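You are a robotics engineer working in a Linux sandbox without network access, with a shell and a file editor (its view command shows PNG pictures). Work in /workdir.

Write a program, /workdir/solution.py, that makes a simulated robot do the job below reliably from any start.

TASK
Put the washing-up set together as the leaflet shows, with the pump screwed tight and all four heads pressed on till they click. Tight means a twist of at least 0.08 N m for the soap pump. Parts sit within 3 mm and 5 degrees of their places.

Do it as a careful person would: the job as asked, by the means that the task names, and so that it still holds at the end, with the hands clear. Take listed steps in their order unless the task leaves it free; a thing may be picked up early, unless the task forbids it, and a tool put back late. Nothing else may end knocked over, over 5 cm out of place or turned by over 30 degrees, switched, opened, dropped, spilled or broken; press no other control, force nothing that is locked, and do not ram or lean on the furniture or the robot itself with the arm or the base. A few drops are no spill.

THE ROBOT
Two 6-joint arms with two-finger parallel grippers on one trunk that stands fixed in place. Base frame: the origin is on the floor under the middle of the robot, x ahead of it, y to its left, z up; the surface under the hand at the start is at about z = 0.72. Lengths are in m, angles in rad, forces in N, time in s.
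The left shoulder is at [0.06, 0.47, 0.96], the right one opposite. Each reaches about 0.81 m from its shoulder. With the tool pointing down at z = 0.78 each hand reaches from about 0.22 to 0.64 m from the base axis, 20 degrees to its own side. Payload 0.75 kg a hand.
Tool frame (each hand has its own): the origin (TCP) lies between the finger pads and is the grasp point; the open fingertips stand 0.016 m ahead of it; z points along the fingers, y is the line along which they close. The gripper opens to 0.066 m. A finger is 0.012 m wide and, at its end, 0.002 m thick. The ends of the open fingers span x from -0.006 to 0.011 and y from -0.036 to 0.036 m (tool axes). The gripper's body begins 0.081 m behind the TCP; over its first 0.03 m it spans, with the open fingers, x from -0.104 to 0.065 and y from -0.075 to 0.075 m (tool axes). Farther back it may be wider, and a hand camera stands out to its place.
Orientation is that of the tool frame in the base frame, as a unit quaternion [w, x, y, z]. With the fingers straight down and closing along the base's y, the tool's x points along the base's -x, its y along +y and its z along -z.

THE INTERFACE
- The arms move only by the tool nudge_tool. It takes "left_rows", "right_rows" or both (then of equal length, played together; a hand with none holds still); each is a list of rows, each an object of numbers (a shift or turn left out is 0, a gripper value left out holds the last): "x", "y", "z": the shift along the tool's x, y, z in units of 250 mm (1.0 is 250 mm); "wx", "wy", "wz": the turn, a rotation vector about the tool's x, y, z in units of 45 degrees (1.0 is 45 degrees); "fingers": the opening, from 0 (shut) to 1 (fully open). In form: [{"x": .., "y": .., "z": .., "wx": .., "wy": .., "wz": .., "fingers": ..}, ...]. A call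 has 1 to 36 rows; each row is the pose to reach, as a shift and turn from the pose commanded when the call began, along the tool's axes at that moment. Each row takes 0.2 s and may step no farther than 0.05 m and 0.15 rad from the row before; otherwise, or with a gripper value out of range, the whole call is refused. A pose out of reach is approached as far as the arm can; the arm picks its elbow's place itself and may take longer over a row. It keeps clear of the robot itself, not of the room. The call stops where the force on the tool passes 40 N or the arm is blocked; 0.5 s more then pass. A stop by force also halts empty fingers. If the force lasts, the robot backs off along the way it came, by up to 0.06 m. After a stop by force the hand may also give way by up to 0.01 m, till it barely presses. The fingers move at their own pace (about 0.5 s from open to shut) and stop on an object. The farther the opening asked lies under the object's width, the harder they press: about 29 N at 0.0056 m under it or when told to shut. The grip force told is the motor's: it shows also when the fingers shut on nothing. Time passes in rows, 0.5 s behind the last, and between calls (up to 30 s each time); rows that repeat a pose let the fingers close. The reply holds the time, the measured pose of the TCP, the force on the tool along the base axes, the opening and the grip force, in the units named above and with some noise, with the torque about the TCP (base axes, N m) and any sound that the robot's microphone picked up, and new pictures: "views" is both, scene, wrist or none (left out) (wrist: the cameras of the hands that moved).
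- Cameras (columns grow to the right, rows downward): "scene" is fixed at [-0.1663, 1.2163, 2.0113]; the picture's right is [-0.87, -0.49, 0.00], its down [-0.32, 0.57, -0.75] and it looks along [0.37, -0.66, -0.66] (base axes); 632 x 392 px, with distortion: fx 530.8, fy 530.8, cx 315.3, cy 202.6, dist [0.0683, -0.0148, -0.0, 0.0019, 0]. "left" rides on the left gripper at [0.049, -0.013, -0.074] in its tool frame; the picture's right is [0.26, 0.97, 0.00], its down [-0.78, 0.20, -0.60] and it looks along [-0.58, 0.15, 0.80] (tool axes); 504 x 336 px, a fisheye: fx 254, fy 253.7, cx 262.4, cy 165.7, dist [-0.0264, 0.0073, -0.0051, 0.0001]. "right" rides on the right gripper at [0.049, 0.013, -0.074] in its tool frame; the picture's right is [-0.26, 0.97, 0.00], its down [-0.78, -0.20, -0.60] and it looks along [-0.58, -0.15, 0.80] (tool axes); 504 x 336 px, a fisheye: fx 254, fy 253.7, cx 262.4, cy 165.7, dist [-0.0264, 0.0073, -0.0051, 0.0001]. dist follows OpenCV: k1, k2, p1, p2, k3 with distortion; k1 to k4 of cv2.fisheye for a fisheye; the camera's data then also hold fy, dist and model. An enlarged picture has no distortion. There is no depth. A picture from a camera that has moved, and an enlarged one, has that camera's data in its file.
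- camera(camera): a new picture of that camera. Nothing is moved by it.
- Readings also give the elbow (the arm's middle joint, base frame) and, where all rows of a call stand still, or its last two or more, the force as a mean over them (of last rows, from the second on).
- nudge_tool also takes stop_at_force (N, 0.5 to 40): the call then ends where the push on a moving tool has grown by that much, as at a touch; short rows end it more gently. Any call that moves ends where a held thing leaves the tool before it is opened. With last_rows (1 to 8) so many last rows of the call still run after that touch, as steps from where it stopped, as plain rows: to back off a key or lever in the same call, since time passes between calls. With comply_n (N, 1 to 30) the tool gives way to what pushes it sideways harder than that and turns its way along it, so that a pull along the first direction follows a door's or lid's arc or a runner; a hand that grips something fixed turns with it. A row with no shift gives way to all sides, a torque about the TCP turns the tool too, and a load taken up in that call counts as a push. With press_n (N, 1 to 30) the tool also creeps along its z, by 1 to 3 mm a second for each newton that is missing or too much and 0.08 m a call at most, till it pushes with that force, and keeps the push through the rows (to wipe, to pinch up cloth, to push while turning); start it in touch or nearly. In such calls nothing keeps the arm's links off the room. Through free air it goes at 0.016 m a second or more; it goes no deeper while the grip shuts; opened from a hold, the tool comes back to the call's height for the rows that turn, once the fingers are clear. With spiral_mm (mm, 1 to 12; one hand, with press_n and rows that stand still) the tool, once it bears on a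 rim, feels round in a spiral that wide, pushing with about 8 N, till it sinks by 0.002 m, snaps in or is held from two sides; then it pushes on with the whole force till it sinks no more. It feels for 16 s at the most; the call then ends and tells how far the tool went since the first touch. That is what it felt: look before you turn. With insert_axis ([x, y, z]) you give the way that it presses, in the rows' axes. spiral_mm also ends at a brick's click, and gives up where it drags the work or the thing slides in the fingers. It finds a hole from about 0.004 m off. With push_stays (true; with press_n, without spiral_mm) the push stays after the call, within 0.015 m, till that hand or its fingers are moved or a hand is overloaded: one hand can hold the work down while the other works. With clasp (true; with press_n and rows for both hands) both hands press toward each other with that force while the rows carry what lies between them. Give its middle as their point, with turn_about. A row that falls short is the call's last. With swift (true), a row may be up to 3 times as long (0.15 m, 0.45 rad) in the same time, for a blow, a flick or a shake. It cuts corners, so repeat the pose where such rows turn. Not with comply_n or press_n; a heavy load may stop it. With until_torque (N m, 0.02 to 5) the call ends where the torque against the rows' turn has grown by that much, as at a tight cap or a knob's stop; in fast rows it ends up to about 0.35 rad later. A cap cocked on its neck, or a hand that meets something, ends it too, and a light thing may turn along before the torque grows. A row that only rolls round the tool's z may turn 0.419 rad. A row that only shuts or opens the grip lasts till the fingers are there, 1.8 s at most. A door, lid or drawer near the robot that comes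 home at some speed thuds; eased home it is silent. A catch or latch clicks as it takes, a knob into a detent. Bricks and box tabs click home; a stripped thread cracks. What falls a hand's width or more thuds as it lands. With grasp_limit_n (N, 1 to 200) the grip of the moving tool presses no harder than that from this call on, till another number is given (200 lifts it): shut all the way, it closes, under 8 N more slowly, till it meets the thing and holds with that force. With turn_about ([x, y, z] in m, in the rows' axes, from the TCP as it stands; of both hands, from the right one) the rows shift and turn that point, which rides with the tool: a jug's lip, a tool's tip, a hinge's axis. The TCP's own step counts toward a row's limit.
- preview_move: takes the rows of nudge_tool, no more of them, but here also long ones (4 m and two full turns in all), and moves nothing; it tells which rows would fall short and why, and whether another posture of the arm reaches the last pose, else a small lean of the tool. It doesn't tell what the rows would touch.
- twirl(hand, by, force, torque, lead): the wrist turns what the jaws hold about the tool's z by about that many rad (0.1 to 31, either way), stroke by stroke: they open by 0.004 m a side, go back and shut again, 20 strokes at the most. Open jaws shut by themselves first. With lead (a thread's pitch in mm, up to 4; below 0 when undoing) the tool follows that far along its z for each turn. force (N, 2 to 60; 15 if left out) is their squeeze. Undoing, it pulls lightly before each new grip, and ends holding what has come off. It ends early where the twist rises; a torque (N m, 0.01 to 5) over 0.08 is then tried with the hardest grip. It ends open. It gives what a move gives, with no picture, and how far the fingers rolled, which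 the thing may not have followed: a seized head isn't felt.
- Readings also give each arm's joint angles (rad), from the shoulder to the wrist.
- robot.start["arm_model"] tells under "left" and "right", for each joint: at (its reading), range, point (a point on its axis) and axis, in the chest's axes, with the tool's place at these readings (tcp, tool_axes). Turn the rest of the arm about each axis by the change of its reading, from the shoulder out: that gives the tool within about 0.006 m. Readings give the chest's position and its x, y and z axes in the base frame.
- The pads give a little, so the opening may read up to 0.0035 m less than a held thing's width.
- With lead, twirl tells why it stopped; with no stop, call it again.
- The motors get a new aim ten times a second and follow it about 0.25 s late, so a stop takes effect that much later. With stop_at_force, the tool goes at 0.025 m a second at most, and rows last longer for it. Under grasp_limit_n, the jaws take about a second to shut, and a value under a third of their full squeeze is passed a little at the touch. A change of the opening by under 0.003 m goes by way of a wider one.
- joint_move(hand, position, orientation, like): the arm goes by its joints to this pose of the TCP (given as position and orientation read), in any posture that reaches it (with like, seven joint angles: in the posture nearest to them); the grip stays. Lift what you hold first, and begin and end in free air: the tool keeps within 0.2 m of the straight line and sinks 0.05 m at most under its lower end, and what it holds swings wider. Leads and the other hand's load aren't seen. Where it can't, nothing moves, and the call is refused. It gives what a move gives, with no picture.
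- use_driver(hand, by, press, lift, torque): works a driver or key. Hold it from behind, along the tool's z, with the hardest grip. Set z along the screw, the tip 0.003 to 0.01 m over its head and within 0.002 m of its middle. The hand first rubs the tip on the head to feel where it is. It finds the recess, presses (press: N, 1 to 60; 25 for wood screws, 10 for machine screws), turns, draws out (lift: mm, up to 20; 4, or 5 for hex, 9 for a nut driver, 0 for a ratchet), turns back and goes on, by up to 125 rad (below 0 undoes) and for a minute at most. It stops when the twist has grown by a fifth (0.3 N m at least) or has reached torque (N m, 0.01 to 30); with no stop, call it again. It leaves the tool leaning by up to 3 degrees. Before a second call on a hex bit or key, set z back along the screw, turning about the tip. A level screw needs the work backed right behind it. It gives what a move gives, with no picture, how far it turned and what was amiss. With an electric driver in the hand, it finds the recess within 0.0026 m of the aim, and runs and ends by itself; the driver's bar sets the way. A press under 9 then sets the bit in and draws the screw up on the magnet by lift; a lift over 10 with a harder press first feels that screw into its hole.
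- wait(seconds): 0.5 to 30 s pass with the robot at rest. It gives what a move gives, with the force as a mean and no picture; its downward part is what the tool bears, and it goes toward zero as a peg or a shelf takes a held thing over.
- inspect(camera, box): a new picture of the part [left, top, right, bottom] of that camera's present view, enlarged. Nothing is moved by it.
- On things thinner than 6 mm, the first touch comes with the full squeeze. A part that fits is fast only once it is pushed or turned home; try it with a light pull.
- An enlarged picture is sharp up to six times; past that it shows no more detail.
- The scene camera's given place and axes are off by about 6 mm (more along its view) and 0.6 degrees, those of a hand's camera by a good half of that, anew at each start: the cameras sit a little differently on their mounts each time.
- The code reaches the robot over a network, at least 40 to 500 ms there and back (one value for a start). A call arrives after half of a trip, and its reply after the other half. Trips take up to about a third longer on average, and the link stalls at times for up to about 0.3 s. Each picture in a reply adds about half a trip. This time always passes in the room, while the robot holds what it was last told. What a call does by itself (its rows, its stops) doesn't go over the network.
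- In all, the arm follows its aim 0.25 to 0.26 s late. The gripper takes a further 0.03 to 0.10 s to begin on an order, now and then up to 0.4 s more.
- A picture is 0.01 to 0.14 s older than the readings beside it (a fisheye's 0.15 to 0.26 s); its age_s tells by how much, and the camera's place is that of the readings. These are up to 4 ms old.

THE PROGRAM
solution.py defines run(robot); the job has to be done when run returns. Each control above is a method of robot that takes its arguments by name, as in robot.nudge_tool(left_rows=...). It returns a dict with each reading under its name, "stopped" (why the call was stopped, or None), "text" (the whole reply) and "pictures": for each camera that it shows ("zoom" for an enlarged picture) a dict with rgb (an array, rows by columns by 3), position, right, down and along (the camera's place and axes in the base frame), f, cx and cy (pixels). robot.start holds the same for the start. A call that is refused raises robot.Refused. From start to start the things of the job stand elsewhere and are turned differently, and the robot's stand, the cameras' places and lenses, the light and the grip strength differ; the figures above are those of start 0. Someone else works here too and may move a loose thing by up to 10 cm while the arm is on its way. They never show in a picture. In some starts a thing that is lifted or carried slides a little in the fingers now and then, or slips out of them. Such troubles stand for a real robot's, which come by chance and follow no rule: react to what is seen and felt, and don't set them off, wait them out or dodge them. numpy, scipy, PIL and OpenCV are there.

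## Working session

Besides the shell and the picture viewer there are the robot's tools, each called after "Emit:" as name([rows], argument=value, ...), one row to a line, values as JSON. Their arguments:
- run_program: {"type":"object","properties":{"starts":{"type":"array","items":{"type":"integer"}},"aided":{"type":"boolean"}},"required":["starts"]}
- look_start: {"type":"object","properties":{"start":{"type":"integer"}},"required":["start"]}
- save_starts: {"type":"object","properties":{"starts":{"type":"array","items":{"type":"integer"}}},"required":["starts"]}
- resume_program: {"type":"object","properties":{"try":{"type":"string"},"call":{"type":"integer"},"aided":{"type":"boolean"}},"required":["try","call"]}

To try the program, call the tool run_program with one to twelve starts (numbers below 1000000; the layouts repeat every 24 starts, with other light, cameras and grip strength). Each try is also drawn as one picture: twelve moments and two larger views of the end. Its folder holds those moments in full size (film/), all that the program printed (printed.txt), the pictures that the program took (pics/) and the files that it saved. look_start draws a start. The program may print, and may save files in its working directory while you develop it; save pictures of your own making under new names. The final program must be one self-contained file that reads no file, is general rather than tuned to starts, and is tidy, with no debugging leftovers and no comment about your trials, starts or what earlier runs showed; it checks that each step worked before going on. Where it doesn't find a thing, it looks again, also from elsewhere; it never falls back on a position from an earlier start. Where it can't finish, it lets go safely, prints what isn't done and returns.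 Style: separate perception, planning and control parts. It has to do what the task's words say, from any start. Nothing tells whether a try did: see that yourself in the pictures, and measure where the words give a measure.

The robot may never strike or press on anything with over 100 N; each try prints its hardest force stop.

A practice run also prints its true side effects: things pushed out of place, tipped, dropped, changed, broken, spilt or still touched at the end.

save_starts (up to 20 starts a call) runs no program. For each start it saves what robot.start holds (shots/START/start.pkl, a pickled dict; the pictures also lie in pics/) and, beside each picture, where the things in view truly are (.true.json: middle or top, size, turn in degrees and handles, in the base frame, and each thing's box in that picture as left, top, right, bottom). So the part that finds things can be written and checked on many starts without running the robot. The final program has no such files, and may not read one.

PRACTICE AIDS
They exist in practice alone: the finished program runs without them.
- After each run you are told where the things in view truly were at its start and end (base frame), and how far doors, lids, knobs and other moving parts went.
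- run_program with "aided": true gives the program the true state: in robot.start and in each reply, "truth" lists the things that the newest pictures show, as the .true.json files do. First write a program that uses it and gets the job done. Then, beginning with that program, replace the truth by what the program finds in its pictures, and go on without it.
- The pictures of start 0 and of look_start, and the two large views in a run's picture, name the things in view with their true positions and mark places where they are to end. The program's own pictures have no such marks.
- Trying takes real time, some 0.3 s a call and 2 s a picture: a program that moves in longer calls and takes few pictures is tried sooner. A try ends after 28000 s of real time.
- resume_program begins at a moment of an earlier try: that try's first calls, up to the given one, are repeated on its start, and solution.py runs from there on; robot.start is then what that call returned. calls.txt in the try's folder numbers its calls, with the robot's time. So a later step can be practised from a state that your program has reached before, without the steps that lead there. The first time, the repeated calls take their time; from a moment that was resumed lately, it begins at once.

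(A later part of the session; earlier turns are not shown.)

```bash
cd /workdir; cat src/a_geometry.py src/b_shape.py src/c_parts.py src/d_arm.py
```

```text
"""Assemble the washing-up set with two arms.

The file has five parts: geometry, models, perception, planning and control.
Poses are 4 x 4 matrices in the base frame; twists are (shift, rotation vector).
"""
import itertools
from dataclasses import dataclass, replace
from functools import cached_property, lru_cache

import cv2
import numpy as np
from scipy.spatial import cKDTree
from scipy.spatial.transform import Rotation

# ======================================================================================
# Geometry
# ======================================================================================

MM = 0.001
DEG = np.pi / 180
UP = np.array([0.0, 0.0, 1.0])
norm = np.linalg.norm


def unit(v):
    v = np.asarray(v, float)
    return v / np.maximum(norm(v, axis=-1, keepdims=True), 1e-15)


def rot(vector):
    return Rotation.from_rotvec(vector).as_matrix()


def rot_vector(matrix):
    return Rotation.from_matrix(matrix).as_rotvec()


def axis_rot(axis, angle):
    """Rotation about a coordinate axis; an array of angles gives a stack of matrices."""
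    angle = np.asarray(angle, float)
    i, j = (axis + 1) % 3, (axis + 2) % 3
    matrix = np.zeros(angle.shape + (3, 3))
    matrix[..., axis, axis] = 1
    matrix[..., i, i] = matrix[..., j, j] = np.cos(angle)
    matrix[..., j, i] = np.sin(angle)
    matrix[..., i, j] = -matrix[..., j, i]
    return matrix


def rot_x(angle):
    return axis_rot(0, angle)


def rot_y(angle):
    return axis_rot(1, angle)


def rot_z(angle):
    return axis_rot(2, angle)


def rot_between(a, b):
    """The least rotation that takes direction a to direction b."""
    a, b = unit(a), unit(b)
    axis = np.cross(a, b)
    if norm(axis) < 1e-9:
        axis = np.cross(a, np.eye(3)[np.argmin(np.abs(a))])
    return rot(unit(axis) * angle_between(a, b))


def angle_between(a, b):
    return np.arccos(np.clip(np.sum(unit(a) * unit(b), axis=-1), -1, 1))


def wrap(angle, period=2 * np.pi):
    return (angle + period / 2) % period - period / 2


def pose(rotation=np.eye(3), place=(0, 0, 0)):
    rotation, place = np.asarray(rotation, float), np.asarray(place, float)
    matrix = np.zeros(np.broadcast_shapes(rotation.shape[:-2], place.shape[:-1]) + (4, 4))
    matrix[..., :3, :3], matrix[..., :3, 3], matrix[..., 3, 3] = rotation, place, 1
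    return matrix


def shift(x=0.0, y=0.0, z=0.0):
    return pose(place=(x, y, z))


def inverse(p):
    back = np.swapaxes(p[..., :3, :3], -1, -2)
    return pose(back, -(back @ p[..., :3, 3:])[..., 0])


def apply(p, points):
    return np.asarray(points) @ p[:3, :3].T + p[:3, 3]


def moved(p, twist):
    """The pose shifted, and turned about its own origin, along the base axes."""
    return pose(rot(twist[3:]) @ p[:3, :3], p[:3, 3] + twist[:3])


def twist_between(a, b):
    return np.r_[b[:3, 3] - a[:3, 3], rot_vector(b[:3, :3] @ a[:3, :3].T)]


def yaw_of(p):
    return np.arctan2(p[1, 0], p[0, 0])


def skew(v):
    return np.array([[0, -v[2], v[1]], [v[2], 0, -v[0]], [-v[1], v[0], 0]])


def carry_twist(origin, to):
    """Matrix that restates a twist about one point as a twist about another."""
    matrix = np.eye(6)
    matrix[:3, 3:] = -skew(np.asarray(to) - origin)
    return matrix


# ======================================================================================
# Models: the shapes of the parts and of the hands
# ======================================================================================

def ring(z, half_x, half_y=None, radius=None, centre=(0, 0), steps=8):
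    """A level rounded rectangle (a circle if only half_x is given); measures in mm."""
    half_y = half_x if half_y is None else half_y
    radius = half_x - 0.002 if radius is None else radius
    points = []
    for quarter, (sx, sy) in enumerate(((1, 1), (-1, 1), (-1, -1), (1, -1))):
        for a in (quarter + np.linspace(0, 1, steps + 1)) * np.pi / 2:
            points.append((centre[0] + sx * (half_x - radius) + radius * np.cos(a),
                           centre[1] + sy * (half_y - radius) + radius * np.sin(a), z))
    return np.array(points) * MM


def frame(z, x0, x1, y0, y1):
    """A level rectangle; measures in mm."""
    return np.array([(x1, y1, z), (x0, y1, z), (x0, y0, z), (x1, y0, z)]) * MM


def turned(*profile, centre=(0, 0)):
    """Rings of a turned piece from (radius, height) pairs; a word sets the colour."""
    return [p if isinstance(p, str) else ring(p[1], p[0], centre=centre) for p in profile]


def block(colour, x0, x1, y0, y1, z0, z1):
    return [colour, frame(z0, x0, x1, y0, y1), frame(z1, x0, x1, y0, y1)]


class Shape:
    """A surface skinned over rings, with the edges that a camera can see on it.

    Each piece is a list of rings, with colour names between them, closed at both ends.
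    """

    CREASE = np.cos(40 * DEG)

    def __init__(self, *pieces, spacing=2 * MM):
        quads, colours, edges = [], [], []
        for piece in pieces:
            self._skin(piece, quads, colours, edges)
        self.quads, self.colours = np.array(quads), np.array(colours)
        cross = np.cross(self.quads[:, 2] - self.quads[:, 0], self.quads[:, 3] - self.quads[:, 1])
        self.normals, self.areas = unit(cross), norm(cross, axis=1) / 2
        self._sample_edges(edges, spacing)
        real = self.areas > 1e-10
        self.quads, self.colours = self.quads[real], self.colours[real]
        self.normals, self.areas = self.normals[real], self.areas[real]
        self.corners = np.unique(self.quads.reshape(-1, 3).round(6), axis=0)
        self.middle = (self.corners.min(axis=0) + self.corners.max(axis=0)) / 2
        self.radius = norm(self.corners - self.middle, axis=1).max()

    @staticmethod
    def _skin(piece, quads, colours, edges):
        rings, bands = [], []
        for item in piece:
            if isinstance(item, str):
                colour = item
            else:
                rings.append(item)
                bands.append(colour)
        rings = np.array(rings)
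        rings = rings[:, norm(rings - np.roll(rings, -1, axis=1), axis=2).max(axis=0) > 1e-5]
        ends = np.broadcast_to(rings[[0, -1]].mean(axis=1, keepdims=True), (2,) + rings.shape[1:])
        rings = np.concatenate([ends[:1], rings, ends[1:]])
        count = rings.shape[1]
        for level, band in enumerate(bands + [colour]):
            low, high = rings[level], rings[level + 1]
            for k in range(count):
                here, after = len(quads), (k + 1) % count
                quads.append((low[k], low[after], high[after], high[k]))
                colours.append(band)
                edges.append((low[after], high[after], here, here - k + after))
                if level:
                    edges.append((low[k], low[after], here, here - count))

    def _sample_edges(self, edges, spacing):
        start, end, one, other = map(np.array, zip(*edges))
        length = norm(end - start, axis=1)
        bend = np.sum(self.normals[one] * self.normals[other], axis=1)
        marked = (bend < self.CREASE) | (self.colours[one] != self.colours[other])
        keep = np.flatnonzero((length > 5e-5) & (marked | (np.abs(bend) < 0.9999)))
        counts = np.maximum(1, np.round(length[keep] / spacing + 0.01)).astype(int)
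        index = np.repeat(keep, counts)
        along = np.concatenate([(np.arange(n) + 0.5) / n for n in counts])[:, None]
        self.edge_points = start[index] * (1 - along) + end[index] * along
        self.edge_steps = (end - start)[index] / np.repeat(counts, counts)[:, None]
        self.edge_normals = np.stack([self.normals[one[index]], self.normals[other[index]]])
        self.edge_colours = np.stack([self.colours[one[index]], self.colours[other[index]]])
        self.edge_marked = marked[index]
        self.edge_sharp = ~np.isin(self.edge_colours, ("bristle", "cut")).any(axis=0)

    def edges_facing(self, eye):
        """Indices of the edge points on outlines and creases as seen from eye."""
        front = np.sum(self.edge_normals * (eye - self.edge_points), axis=2) > 0
        return np.flatnonzero((front[0] != front[1]) | (self.edge_marked & front[0]))

    def hides(self, eye, points, slack=0.4 * MM):
        """Which of the points lie behind this surface as seen from eye."""
        hidden = np.zeros(len(points), bool)
        rays = points - eye
        near = norm(np.cross(unit(rays), self.middle - eye), axis=1) < self.radius
        if not near.any():
            return hidden
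        height = np.sum(self.normals * (eye - self.quads[:, 0]), axis=1)
        front = height > 0
        quads = (self.quads[front] - eye).astype(np.float32)
        rays = rays[near].astype(np.float32)
        inside = rays @ self.normals[front].T.astype(np.float32) < -(height[front] + slack)
        for k in range(4):
            side = np.cross(quads[:, k], quads[:, (k + 1) % 4] - quads[:, k])
            inside &= rays @ side.T <= 0
        hidden[near] = inside.any(axis=1)
        return hidden

    def scatter(self, count):
        """Points spread over the surface, with their normals and colours."""
        share = (np.arange(count) + 0.5) / count * self.areas.sum()
        index = np.searchsorted(np.cumsum(self.areas), share)
        s, t = ((np.arange(count)[:, None] * [0.7548776662, 0.5698402910]) % 1).T[..., None]
        q = self.quads[index]
        points = (q[:, 0] * (1 - s) + q[:, 1] * s) * (1 - t) + (q[:, 3] * (1 - s) + q[:, 2] * s) * t
        return points, self.normals[index], self.colours[index]




TABLE = 0.72
BOARD_THICKNESS = 9 * MM
SOCKETS = {"teal": (-65, 45), "orange": (0, 45), "purple": (65, 45)}
SLOTS = (-11, 28)
TABLE_BACK, TABLE_HALF_WIDTH = 0.33, 0.6        # from midway between the boards, as is the leaflet
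LEAFLET_FOOT, LEAFLET_HALF_WIDTH, LEAFLET_SLOPE = 0.132, 0.215, 1.6
BASE_FRONT, BASE_TOP = 0.19, 0.835              # the robot's own base
LOOKS = {                                       # warmth, tint, brightness, roughness: means and deviations
    "table": ((0.24, -0.07, 0.1, -4.7), (0.13, 0.03, 0.18, 0.6)),
    "beech": ((0.31, -0.01, 0.0, -4.4), (0.17, 0.04, 0.33, 0.8)),
    "walnut": ((0.19, 0.04, 0.0, -4.3), (0.18, 0.03, 0.20, 0.6)),
    "stone": ((-0.14, -0.04, 0.0, -4.2), (0.08, 0.03, 0.36, 0.8)),
    "white": ((0.02, -0.04, 0.1, -4.0), (0.11, 0.04, 0.32, 0.8)),
    "black": ((0.04, -0.03, -0.7, -3.1), (0.18, 0.04, 0.45, 0.7)),
    "chrome": ((0.07, -0.03, 0.0, -2.9), (0.13, 0.035, 0.40, 0.6)),
    "tube": ((-0.06, -0.03, 0.5, -3.6), (0.08, 0.03, 0.28, 1.0)),
    "bristle": ((0.13, -0.06, -0.1, -2.7), (0.13, 0.045, 0.37, 0.35)),
    "wood": ((0.63, -0.09, 0.0, -3.3), (0.12, 0.04, 0.40, 0.8)),
    "blue": ((-0.56, -0.23, 0.0, -3.9), (0.14, 0.05, 0.40, 0.8)),
    "green": ((0.03, -0.55, -0.3, -3.5), (0.12, 0.15, 0.35, 0.8)),
    "mint": ((-0.03, -0.25, 0.1, -4.0), (0.16, 0.06, 0.40, 0.9)),
    "pink": ((0.13, 0.38, 0.1, -4.0), (0.14, 0.06, 0.40, 0.8)),
    "yellow": ((0.61, -0.33, 0.2, -3.8), (0.15, 0.05, 0.40, 0.8)),
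    "teal": ((-0.26, -0.48, -0.1, -3.1), (0.17, 0.15, 0.40, 0.7)),
    "orange": ((0.88, 0.00, -0.1, -3.0), (0.26, 0.08, 0.40, 0.7)),
    "purple": ((-0.10, 0.39, -0.1, -3.1), (0.14, 0.15, 0.40, 0.7)),
}
GROUND = {"table": 4, "beech": 1, "walnut": 1}


def rounded_box(colour, half_x, half_y, radius, height, fillet):
    insets = ((0, fillet), (0.3 * fillet, 0.3 * fillet), (fillet, 0))
    insets += tuple((height - z, d) for z, d in reversed(insets))
    return [colour] + [ring(z, half_x - d, half_y - d, radius - d + 0.01, steps=3) for z, d in insets]


def stand_shape():
    slab = ["stone", ring(2.5, 100, 70, 14.3), ring(20, 99.9, 69.9, 14.3),
            ring(20, 68.85, 30.9, 0.01, (0, -27)), ring(11.9, 68.85, 30.9, 0.01, (0, -27))]
    return Shape(slab, *[turned("stone", (13.45, 20), (13.55, 55.3), (10.8, 55.3), (10.4, 20), centre=at)
                         for at in SOCKETS.values()])


def holder_shape():
    box = ["white"] + [ring(z, 68 - d, 30 - d, 4 - d, steps=4)
                       for z, d in ((0, 0), (61.6, 0), (61.6, 2.5), (3.8, 2.5))]
    ribs = [block("white", *sorted((x + a * 2, x + a * 3.6)), *sorted((b * 27.5, b * 25.3)), 3.8, 61)
            for x in SLOTS for a in (-1, 1) for b in (-1, 1)]
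    return Shape(box, *ribs)


def divider_shape():
    return Shape(["green"] + [frame(z, -w, w, -1.5, 1.5) for z, w in ((0, 26.4), (59, 26.4), (59, 12.8), (78, 11))])


def dispenser_shape():
    neck = [ring(z, r, steps=3) for r, z in ((11.9, 88), (11.9, 101), (8.2, 101), (8.2, 70))]
    return Shape(rounded_box("mint", 23.9, 23.9, 8.4, 88, 2.4) + neck)


def pump_shape():
    return Shape(turned("tube", (3, 0), (3, 89), "chrome", (12.9, 89), (12.9, 76), (15.3, 76),
                        (15.3, 92.2), (14.2, 93.3), (3.4, 93.3), (3.4, 115)))


def pump_head_shape():
    return Shape(turned("black", (10.1, 0), (10.1, 11), (11, 12), (11, 19), (10, 20)),
                 block("black", -3.7, 3.7, -31.8, -10.3, 14, 20), spacing=1 * MM)


def handle_shape(colour):
    return Shape(turned("wood", (9, 0), (9, 78), colour, (9, 100), (4.9, 100), (4.9, 110), (3.9, 111)))


def head_shape(colour, *top):
    return Shape(turned(colour, (5.2, 12), (5.2, 1.5), (7, 0), (12, 0), (12, 20), *top))


def board_shape(colour, *fittings):
    return Shape([colour, ring(0, 140, 130, 15), ring(9, 140, 130, 15)], *fittings, spacing=4 * MM)


@dataclass
class Pinch:
    """A place to pinch a part at; measures in mm and degrees."""
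    height: float
    width: float
    angles: tuple                   # from where the fingers may come: 0 is from the top, 180 from below
    turn: float = 0                 # of the closing line, from the part's y
    x: float = 0
    y: float = 0
    cost: float = 0
    firm: bool = True               # good enough for fitting the part


@dataclass(eq=False)
class Part:
    """A thing on the table. Its frame has the origin under its foot and z upward."""
    name: str
    shape: Shape
    fold: int                       # it looks the same this often in a turn about z; 0 if round
    rests: tuple = ((0, 0),)        # the (tilt, spin) in degrees that it can lie in
    pinches: tuple = ()
    reversible: bool = False        # it looks the same upside down

    @cached_property
    def symmetries(self):
        turns = rot_z(np.linspace(0, 2 * np.pi, self.fold or 24, endpoint=False))
        return pose(np.concatenate([turns, turns @ rot_x(np.pi)]) if self.reversible else turns,
                    self.shape.middle * UP) @ shift(z=-self.shape.middle[2])

    @cached_property
    def cloud(self):
        return self.shape.scatter(int(self.shape.areas.sum() / (1.4 * MM) ** 2))[0]

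    @cached_property
    def spots(self):
        return self.shape.scatter(400)

    @cached_property
    def telling_colours(self):
        return set(self.shape.colours) - {"wood", "tube"}

    @cached_property
    def mark(self):
        """The middle of what has a telling colour."""
        points, _, colours = self.spots
        return points[np.isin(colours, list(self.telling_colours))].mean(axis=0)

    def nearest_like(self, goal, at):
        """Of the poses that look the same as the goal, the one that is least turned from this one."""
        if not self.fold:
            return pose(rot_between(at[:3, 2], goal[:3, 2]) @ at[:3, :3], goal[:3, 3])
        return max(goal @ self.symmetries, key=lambda like: np.sum(like[:3, :3] * at[:3, :3]))

    def resting(self, rest, yaw, spot, floor=TABLE):
        """The pose in which it lies on the floor with its mark over the spot."""
        rotation = rot_z(yaw) @ rot_x(rest[0] * DEG) @ rot_z(rest[1] * DEG)
        place = np.r_[spot[:2] - (rotation @ self.mark)[:2], floor - (self.shape.corners @ rotation[2]).min()]
        return pose(rotation, place)


def sponge_block(colour):
    pinches = [Pinch(z, width, angles, turn, cost=cost) for width, turn in ((46, 0), (29, 90))
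               for z, angles, cost in ((72, (0, 130), 0), (55, (0, 180), 0.1))]
    return Part(f"{colour} block", Shape(rounded_box(colour, 14.4, 22.9, 3, 85, 2.4)), 2,
                ((0, 0), (90, 90), (90, 0)), pinches, reversible=True)


STAND = Part("stand", stand_shape(), 1, pinches=[Pinch(38, 27, (0, 60), turn, y=45) for turn in range(0, 360, 15)])
HOLDER = Part("holder", holder_shape(), 1, ((0, 0), (90, 0), (90, 180)), [
    Pinch(46, 60, (-70, 70)), *[Pinch(46, 60, (-70, 70), 0, x, cost=0.7, firm=False) for x in (-35, 35)],
    *[Pinch(51, 2.5, (-50, 50), 90, x, cost=1, firm=False) for x in (-66.7, 66.7)]])
DIVIDERS = [Part(f"divider {n}", divider_shape(), 2, ((0, 0), (90, 0)), [
    Pinch(67, 3, (0, 90)), Pinch(45, 3, (0, 180), cost=0.3), Pinch(25, 3, (60, 180), cost=0.3)]) for n in (1, 2)]
DISPENSER = Part("dispenser", dispenser_shape(), 4, ((0, 0), (90, 0)), [
    Pinch(73, 48, (0, 110)), Pinch(45, 48, (0, 180), cost=0.1), Pinch(28, 48, (50, 180), cost=0.2)])
PUMP = Part("pump", pump_shape(), 0, ((90, 0), (80, 0)), [
    Pinch(85, 31, (0, 150)), Pinch(62, 6, (80, 150), cost=0.3, firm=False), Pinch(104, 7, (0, 100), cost=0.6, firm=False)])
PUMP_HEAD = Part("pump head", pump_head_shape(), 1, ((0, 0), (30, 0), (180, 0), (90, 77), (90, -77)), [
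    Pinch(12, 21.5, (-180, 170), turn, cost=abs(turn - 90) / 150) for turn in (50, 70, 90, 110, 130)] + [
    Pinch(16, 43, (-180, 170), y=-10.4, cost=1, firm=False)])
BLOCKS = {colour: sponge_block(colour) for colour in ("blue", "pink")}
HANDLES = {colour: Part(f"{colour} handle", handle_shape(colour), 0, ((0, 0), (90, 0)), [
    Pinch(86, 18, (0, 120)), Pinch(55, 18, (0, 180), cost=0.2)]) for colour in SOCKETS}
COLLAR = Pinch(10, 24, (90, 180), cost=0.2)
HEADS = {
    "teal": Part("teal head", head_shape("teal", (2, 20), (2, 25), "bristle", (17.6, 25), (17.6, 67), (2.2, 67),
                                         "teal", (2.2, 70)),
                 0, ((0, 0), (90, 0), (180, 0)), [Pinch(38, 36, (0, 180)), Pinch(54, 36, (0, 180), cost=0.2), COLLAR]),
    "orange": Part("orange head", head_shape("orange", (20, 25), (20, 31), "bristle", (23, 51)),
                   0, ((0, 0), (180, 0), (85, 0)), [Pinch(30, 42, (0, 180)), COLLAR]),
    "purple": Part("purple head", head_shape("purple", "yellow", (14, 20), (19, 24), (19, 58), (17.9, 62),
                                             (15, 64.9), (11, 66)),
                   0, ((0, 0), (90, 0), (180, 0)), [Pinch(36, 38, (0, 180)), Pinch(50, 38, (0, 180), cost=0.2), COLLAR]),
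}
BEECH = Part("beech board", board_shape(
    "beech", *[block("beech", x + a, x + a + 6, -120, -20, 9, 20.5) for x in (-105, -45) for a in (-8.1, 2.1)],
    turned("beech", (10.9, 9), (10.9, 59), (3.7, 59), (3.7, 9), centre=(100, -95))), 1)
WALNUT = Part("walnut board", board_shape(
    "walnut", *[turned("walnut", (14.8, 9), (14.8, 34), (10.6, 34), (10.6, 9), centre=(95, y)) for y in (-80, 0, 80)]), 1)
LOOSE = [DISPENSER, *BLOCKS.values(), *DIVIDERS, HOLDER, HANDLES["teal"], HANDLES["purple"], HEADS["purple"],
         HANDLES["orange"], HEADS["teal"], HEADS["orange"], PUMP_HEAD, PUMP]       # the easiest to tell apart first
THINGS = [STAND, WALNUT, BEECH, *LOOSE]


@dataclass(eq=False)
class Seat:
    """Where a part belongs on another; measures in mm and degrees."""
    part: Part
    on: Part
    place: tuple
    ledges: tuple                   # the heights over its place at which it can catch on the way down
    play: float                     # how far off it may come in
    turn: float = 0
    joint: str = "loose"            # or "click" or "screw"

    @property
    def hover(self):
        return (self.ledges[0] + 20) * MM


LEAFLET = [
    Seat(HOLDER, STAND, (0, -27, 12), (8,), 0.9),
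    *[Seat(divider, HOLDER, (x, 0, 3.8), (58,), 0.5, 90) for divider, x in zip(DIVIDERS, SLOTS)],
    Seat(DISPENSER, HOLDER, (-39, 0, 3.8), (78, 58), 2.5),
    Seat(PUMP, DISPENSER, (0, 0, 12), (89, 13), 1, joint="screw"),
    Seat(PUMP_HEAD, PUMP, (0, 0, 105), (10,), 0.8, joint="click"),
    Seat(BLOCKS["blue"], HOLDER, (47.5, 0, 3.8), (78, 58), 2.5),
    Seat(BLOCKS["pink"], HOLDER, (8.5, 0, 3.8), (88, 78, 58), 2.5),
    *[Seat(HANDLES[colour], STAND, (*at, 20), (35,), 1.5) for colour, at in SOCKETS.items()],
    *[Seat(HEADS[colour], HANDLES[colour], (0, 0, 100), (11,), 1.5, joint="click") for colour in SOCKETS]]


FULL_OPENING = 66 * MM
PINCH_POINT = np.array([3.0, 0, 12]) * MM      # where the fingertips bear on a part, in the tool frame
FINGER_SECTIONS = (                            # z, x from, x to, inner y, outer y
    (-68, -17, 19, 7, 24), (-54, -22, 24, 6.3, 24.5), (-44, -22, 28, 5.4, 24.5), (-33, -18.5, 19, 4.4, 22.5),
    (-22, -14.75, 15.95, 3.4, 18.1), (16, -1.75, 8.3, 0, 1.35))


def finger_rings(sign, gap=0):
    return [frame(z, x0, x1, *sorted((sign * (inner + gap / 2), sign * (outer + gap / 2))))
            for z, x0, x1, inner, outer in FINGER_SECTIONS]


FINGERS = {sign: Shape(["finger"] + finger_rings(sign)) for sign in (-1, 1)}
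OPEN_FINGERTIPS = Shape(*[["cut", rings[-2], "finger", rings[-1]]
                          for rings in (finger_rings(sign, FULL_OPENING / MM) for sign in (-1, 1))], spacing=1 * MM)


class ArmModel:
    """The nominal build of one arm: its joints, its hand and its camera."""

    UPPER_ARM = np.array([0.06, 0.0, 0.3])
    FOREARM = 0.3
    HAND = 0.1997
    LOW = np.array([-2.0, -1.7, 0.38, -2.7, 0.2, -2.95])
    HIGH = np.array([2.4, 1.2, 3.0, 2.7, 2.15, 2.95])
    STIFFNESS = np.array([200, 260, 230, 100, 90, 30])      # N m per rad
    PARKED = np.array([0.2, -0.15, 1.6, 0.0, 1.5, 0.0])

    def __init__(self, side, sign, camera_turn):
        self.side, self.sign = side, sign
        self.shoulder = np.array([0.06, -0.47 * sign, 0.96])
        self.mount = pose(rot(camera_turn), np.array([48.6, 12.85 * sign, -74.0]) * MM)
        self.tool, self.camera = f"{side} tool", f"{side} camera"
        self.body = Shape(block("hand", -14, 20, -75, 75, -92, -68), block("hand", -32, 32, -30, 30, -215, -92),
                          block("hand", 20, 66, 13 * sign - 11, 13 * sign + 11, -96, -76),
                          block("hand", -105, -32, -24, 24, -135, -80))
        self.body_points = self.body.scatter(170)[0]

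    def steps(self, joints):
        """Each link's pose in the link before it, and the tool's in the last link."""
        q, s = np.moveaxis(np.asarray(joints), -1, 0), self.sign
        return [pose(rot_z(s * q[0])), pose(rot_y(q[1])) @ shift(*self.UPPER_ARM),
                pose(rot_y(q[2])) @ shift(z=self.FOREARM), pose(rot_z(s * q[3])), pose(rot_y(q[4])),
                pose(rot_z(s * q[5])) @ shift(z=self.HAND)]

    def forward(self, joints):
        tool = shift(*self.shoulder)
        for step in self.steps(joints):
            tool = tool @ step
        return tool

    def jacobian(self, joints, point=np.zeros(3)):
        """How a point that rides with the tool moves with each joint."""
        tools = self.forward(joints + 1e-5 * np.eye(7, 6)) @ shift(*point)
        return (tools[:6, :3, 3] - tools[6, :3, 3]).T / 1e-5

    def solve(self, tool):
        """Joint angles for tool poses; a pose too far away gives a straight elbow."""
        wrist = tool[..., :3, 3] - self.HAND * tool[..., :3, 2] - self.shoulder
        upper, crook = norm(self.UPPER_ARM), np.arctan2(self.UPPER_ARM[0], self.UPPER_ARM[2])
        heading = np.arctan2(wrist[..., 1], wrist[..., 0])
        cosine = (np.sum(wrist ** 2, axis=-1) - upper ** 2 - self.FOREARM ** 2) / (2 * upper * self.FOREARM)
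        bend = np.arccos(np.clip(cosine, -1, 1))
        lean = (np.arctan2(norm(wrist[..., :2], axis=-1), wrist[..., 2])
                - np.arctan2(self.FOREARM * np.sin(bend), upper + self.FOREARM * np.cos(bend)))
        m = np.swapaxes(rot_z(heading) @ rot_y(lean + bend), -1, -2) @ tool[..., :3, :3]
        return np.stack([self.sign * heading, lean - crook, bend + crook,
                         self.sign * np.arctan2(m[..., 1, 2], m[..., 0, 2]), np.arccos(np.clip(m[..., 2, 2], -1, 1)),
                         self.sign * np.arctan2(m[..., 2, 1], -m[..., 2, 0])], axis=-1)

    def ease(self, joints):
        """How far the nearest joint stays from its limit; negative out of reach."""
        return np.minimum(joints - self.LOW, self.HIGH - joints).min(axis=-1)

    def hand_shapes(self, tool, opening):
        return [(FINGERS[s], tool @ shift(y=s * opening / 2)) for s in (-1, 1)] + [(self.body, tool)]


ARMS = {"left": ArmModel("left", -1, (-0.544, -0.419, 1.264)),
        "right": ArmModel("right", 1, (-0.4476, -0.5824, 1.759))}
OTHER = {"left": "right", "right": "left"}
```

```bash
cd /workdir; cat src/e_belief.py src/g_world.py
```

```text
# ======================================================================================
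# Perception: what is where, and how sure that is
# ======================================================================================

def spread(millimetres, degrees):
    """Covariance of a twist from its deviations (one for all axes or one for each)."""
    return np.diag(np.r_[np.ones(3) * millimetres * MM, np.ones(3) * degrees * DEG] ** 2)


def both(rotation):
    return np.kron(np.eye(2), rotation)


@dataclass
class Node:
    parent: str
    local: np.ndarray       # the estimated pose in the parent
    onward: np.ndarray      # a known pose that follows it, such as a joint's turn
    span: slice


class Belief:
    """A Kalman filter over a tree of poses: links, cameras and things."""

    def __init__(self):
        self.nodes = {}
        self.covariance = np.zeros((0, 0))

    def place(self, name, parent, local, covariance):
        """Add a pose, or start it afresh."""
        size = len(self.covariance)
        span = self.nodes[name].span if name in self.nodes else slice(size, size + 6)
        if span.start == size:
            self.covariance = np.pad(self.covariance, (0, 6))
        self.nodes[name] = Node(parent, local, np.eye(4), span)
        self.covariance[span], self.covariance[:, span] = 0, 0
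        self.covariance[span, span] = covariance

    def pose(self, name):
        if name is None:
            return np.eye(4)
        node = self.nodes[name]
        return self.pose(node.parent) @ node.local @ node.onward

    def _jacobian(self, name, about):
        jacobian = np.zeros((6, len(self.covariance)))
        while name is not None:
            node = self.nodes[name]
            above = self.pose(node.parent)
            jacobian[:, node.span] = carry_twist(apply(above, node.local[:3, 3]), about) @ both(above[:3, :3])
            name = node.parent
        return jacobian

    def _relative(self, name, other):
        about = self.pose(name)[:3, 3]
        return self._jacobian(name, about) - self._jacobian(other, about)

    def doubt(self, name, other):
        """Covariance of one pose as seen from another, along the base axes."""
        jacobian = self._relative(name, other)
        return jacobian @ self.covariance @ jacobian.T

    def measure(self, name, other, twist, information):
        """Take in that, seen from the other, a pose lies off its estimate by the twist."""
        jacobian = self._relative(name, other)
        shared = self.covariance @ jacobian.T
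        gain = shared @ np.linalg.solve(np.eye(6) + information @ jacobian @ shared, information)
        self.covariance -= gain @ shared.T
        self.covariance = (self.covariance + self.covariance.T) / 2
        change = gain @ twist
        for node in self.nodes.values():
            node.local = moved(node.local, change[node.span])

    def attach(self, name, parent):
        """From now on the pose rides with another parent."""
        node, above = self.nodes[name], self.pose(parent)
        change = np.eye(len(self.covariance))
        change[node.span] = both(above[:3, :3].T) @ self._relative(name, parent)
        node.local, node.parent = inverse(above) @ self.pose(name), parent
        self.covariance = change @ self.covariance @ change.T

    def loosen(self, name, covariance):
        """The pose may have moved by so much, along the base axes."""
        node = self.nodes[name]
        into = both(self.pose(node.parent)[:3, :3].T)
        self.covariance[node.span, node.span] += into @ covariance @ into.T

    def fade(self, name, kept, covariance):
        """Keep only a share of what is known about a small error that changes with posture."""
        node = self.nodes[name]
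        node.local = moved(np.eye(4), kept * twist_between(np.eye(4), node.local))
        self.covariance[node.span] *= kept
        self.covariance[:, node.span] *= kept
        self.covariance[node.span, node.span] += (1 - kept ** 2) * covariance


class World:
    """Where the arms truly are and where the things are, as far as it has been seen."""

    SLACK = spread(0.3, 0.08)
    SHAKE = spread(0.08, 0.03)
    LINK_ERRORS = (spread(3, (0.4, 0.4, 1.1)), spread(0.4, (0.12, 0.6, 0.12)), spread(0.4, (0.12, 0.7, 0.12)),
                   spread(0.4, (0.12, 0.12, 3)), spread(0.3, (0.12, 2, 0.12)), spread(0.7, (0.12, 0.12, 3)))

    def __init__(self, start):
        self.belief = Belief()
        self.known = set()
        self.readings, self.joints, self.openings, self.held = {}, {}, {}, {}
        for side, arm in ARMS.items():
            parent = None
            for k, error in enumerate(self.LINK_ERRORS):
                self.belief.place(f"{side} link {k}", parent, np.eye(4) if k else shift(*arm.shoulder), error)
                parent = f"{side} link {k}"
            self.belief.place(arm.tool, parent, np.eye(4), self.SLACK)
            self.belief.place(arm.camera, arm.tool, arm.mount, spread((3.5, 3, 4.5), 0.35))
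        self.read(start)

    def read(self, reply):
        for side in ARMS:
            w, x, y, z = reply[f"{side}_orientation"]
            self.set_reading(side, pose(Rotation.from_quat([x, y, z, w]).as_matrix(), reply[f"{side}_position"]))
            self.openings[side] = reply[f"{side}_gripper_width"]

    def set_reading(self, side, reading):
        arm = ARMS[side]
        joints = arm.solve(reading)
        way = norm(joints - self.joints.get(side, joints))
        self.readings[side], self.joints[side] = reading, joints
        for k, step in enumerate(arm.steps(joints)):
            self.belief.nodes[f"{side} link {k}"].onward = step
        self.belief.fade(arm.tool, np.exp(-way / 0.5), self.SLACK)

    def tool(self, side):
        return self.belief.pose(ARMS[side].tool)

    def mount(self, side):
        return self.belief.nodes[ARMS[side].camera].local

    def tool_at(self, side, joints):
        """Where the tool truly is at these joint readings."""
        tool = np.eye(4)
        for k, step in enumerate(ARMS[side].steps(joints)):
            tool = tool @ self.belief.nodes[f"{side} link {k}"].local @ step
        return tool @ self.belief.nodes[ARMS[side].tool].local

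    def joints_for(self, side, tool):
        """What the joints read when the tool truly has this pose."""
        arm, reading = ARMS[side], tool
        for _ in range(3):
            joints = arm.solve(reading)
            reading = arm.forward(joints) @ inverse(self.tool_at(side, joints)) @ tool
        return arm.solve(reading)

    def pose(self, part):
        return self.belief.pose(part.name)

    def middle(self, part):
        return apply(self.pose(part), part.shape.middle)

    def table_middle(self):
        """Midway between the boards; until they are seen, the walls are taken to be near."""
        if {BEECH, WALNUT} <= self.known:
            return (self.pose(BEECH) + self.pose(WALNUT))[:2, 3] / 2
        return np.array([0.55, 0.0])

    def on_table(self, points, margin=0.0):
        """Whether points are over the open table top."""
        x, y = np.moveaxis(points[..., :2] - self.table_middle(), -1, 0)
        by_leaflet = (x > LEAFLET_FOOT + 8 * MM - margin) & (np.abs(y) < LEAFLET_HALF_WIDTH + margin)
        return ((points[..., 0] > BASE_FRONT + margin) & (x < TABLE_BACK - margin)
                & (np.abs(y) < TABLE_HALF_WIDTH - margin) & ~by_leaflet)

    def floor(self, points):
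        """The height of the table or board under points."""
        height = np.full(points.shape[:-1], TABLE)
        for board in {BEECH, WALNUT} & self.known:
            local = apply(inverse(self.pose(board)), points)[..., :2]
            height += BOARD_THICKNESS * np.all(np.abs(local) < board.shape.corners.max(axis=0)[:2], axis=-1)
        return height

    def gap(self, part, at):
        """How far a part at this pose floats over the table or board."""
        points = apply(at, part.spots[0])
        return (points[:, 2] - self.floor(points)).min()

    def seated_pose(self, seat):
        """Where the part is to be; one that sits on the round pump faces as the holder does."""
        below = self.pose(seat.on)
        if seat.on is PUMP:
            below = pose(rot_between(UP, below[:3, 2]) @ rot_z(yaw_of(self.pose(HOLDER))), below[:3, 3])
        return below @ pose(rot_z(seat.turn * DEG), np.array(seat.place) * MM)

    def misfit(self, seat):
        """How far a part's middle is from its place, and by what angle it is turned from it."""
        at = self.pose(seat.part)
        goal = seat.part.nearest_like(self.seated_pose(seat), at)
        return norm(apply(goal, seat.part.shape.middle) - self.middle(seat.part)), norm(twist_between(at, goal)[3:])

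    def put(self, part, local, covariance, parent=None):
        self.belief.place(part.name, parent, local, covariance)
        self.known.add(part)

    def jump(self, part):
        """How a part may have moved unseen: slid between the fingertips, or been nudged where it stands."""
        side = self.holder_of(part)
        if side is None:
            return spread((2, 2, 0.05), (0.02, 0.02, 2)) if part is STAND else spread(2, 3)
        pinch = self.tool(side) @ shift(*PINCH_POINT)
        into = carry_twist(pinch[:3, 3], self.pose(part)[:3, 3]) @ both(pinch[:3, :3])
        return into @ spread((2.5, 0.6, 2.5), (2, 5, 2)) @ into.T

    def riders(self, part):
        """All that has been fitted onto a part."""
        first = [other for other in THINGS if other in self.known and self.belief.nodes[other.name].parent == part.name]
        return first + [rider for other in first for rider in self.riders(other)]

    def holder_of(self, part):
        return next((side for side, held in self.held.items() if held is part), None)

    def shapes(self, without=()):
        return [(part.shape, self.pose(part)) for part in THINGS if part in self.known and part not in without]

    def hands(self):
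        return [item for side, arm in ARMS.items() for item in arm.hand_shapes(self.tool(side), self.openings[side])]


class Eyes:
    """Takes pictures with the hands' cameras and brings the world's poses in line with them."""

    WIDE = (140, 0, 385, 245)
    FINGERTIPS = (130, 60, 395, 280)
    SEEN = 0.4

    def __init__(self, robot, world):
        self.robot, self.world = robot, world
        self.lenses = {side: robot.start["pictures"][side] for side in ARMS}
        self.offsets = {side: [] for side in ARMS}

    def shoot(self, side, box):
        picture = self.robot.inspect(camera=side, box=[int(edge) for edge in box])["pictures"]["zoom"]
        world, arm = self.world, ARMS[side]
        reading = camera_pose(picture) @ inverse(arm.mount)
        self.offsets[side].append(world.readings[side][:3, 3] - reading[:3, 3])
        world.set_reading(side, shift(*np.median(self.offsets[side], axis=0)) @ reading)
        world.belief.place("picture", arm.camera, np.eye(4), world.SHAKE)
        return View(picture, world.belief.pose("picture"), world.hands(), side, world.joints[side])

    def revise(self, view):
        """Bring the pose of an earlier view in line with what is known about the arm by now."""
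        tool = self.world.tool_at(view.side, view.joints)
        view.pose, view.hands = tool @ self.world.mount(view.side), ARMS[view.side].hand_shapes(tool, FULL_OPENING)

    def box_around(self, side, points, margin):
        """The part of the fisheye's picture that holds the points, with a margin in metres."""
        lens = self.lenses[side]
        local = apply(inverse(self.world.belief.pose(ARMS[side].camera)), points)
        pixels = unit(local[:, :2]) * angle_between(local, UP)[:, None] * lens["f"] + [lens["cx"], lens["cy"]]
        low, high = pixels.min(axis=0), pixels.max(axis=0)
        half = np.clip((high - low).max() / 2 + margin / norm(local, axis=1).mean() * lens["f"], 55, 150)
        centre = np.clip((low + high) / 2, half, np.array(lens["rgb"].shape[1::-1]) - 1 - half)
        return np.r_[centre - half, centre + half]

    def follow(self, view, name, shape, blockers, jump=None):
        """Match a shape in the newest view; a good match corrects the belief.

        A jump is the covariance of a move that it may have made; that is believed if it fits clearly better.
        """
        belief, taken = self.world.belief, np.zeros((6, 6))
        guess, doubt = belief.pose(name), belief.doubt(name, "picture")
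        fit = Matcher([view], shape, guess, doubt, blockers).fit()
        for times, unless in () if jump is None else ((1, 0.9), (9, 0.55)):
            if fit.quality < unless:
                other = Matcher([view], shape, guess, doubt + times * jump, blockers).fit()
                if other.quality > fit.quality + 0.06:
                    fit, taken = other, times * jump
        if fit.quality >= self.SEEN:
            belief.loosen(name, taken)
            belief.measure(name, "picture", fit.twist, fit.information)
            view.pose, view.hands = belief.pose("picture"), self.world.hands()
        return fit

    def track(self, view, part, jump=None):
        return self.follow(view, part.name, part.shape, self.world.shapes([part]), jump).quality

    def look_at_fingers(self, side):
        view = self.shoot(side, self.FINGERTIPS)
        view.hands = []
        self.follow(view, ARMS[side].tool, OPEN_FINGERTIPS, [])

    def look(self, side, *parts, focus=None):
        """Take a picture of the parts and say of each whether it was about where it was expected."""
        world = self.world
        if focus is None:
            focus = np.vstack([apply(world.pose(part), part.shape.corners) for part in parts])
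        doubt = max(np.trace(world.belief.doubt(part.name, ARMS[side].camera)[:3, :3]) for part in parts)
        view = self.shoot(side, self.box_around(side, focus, 10 * MM + 1.5 * np.sqrt(doubt)))
        return [self.track(view, part, world.jump(part)) >= self.SEEN for part in parts]
```

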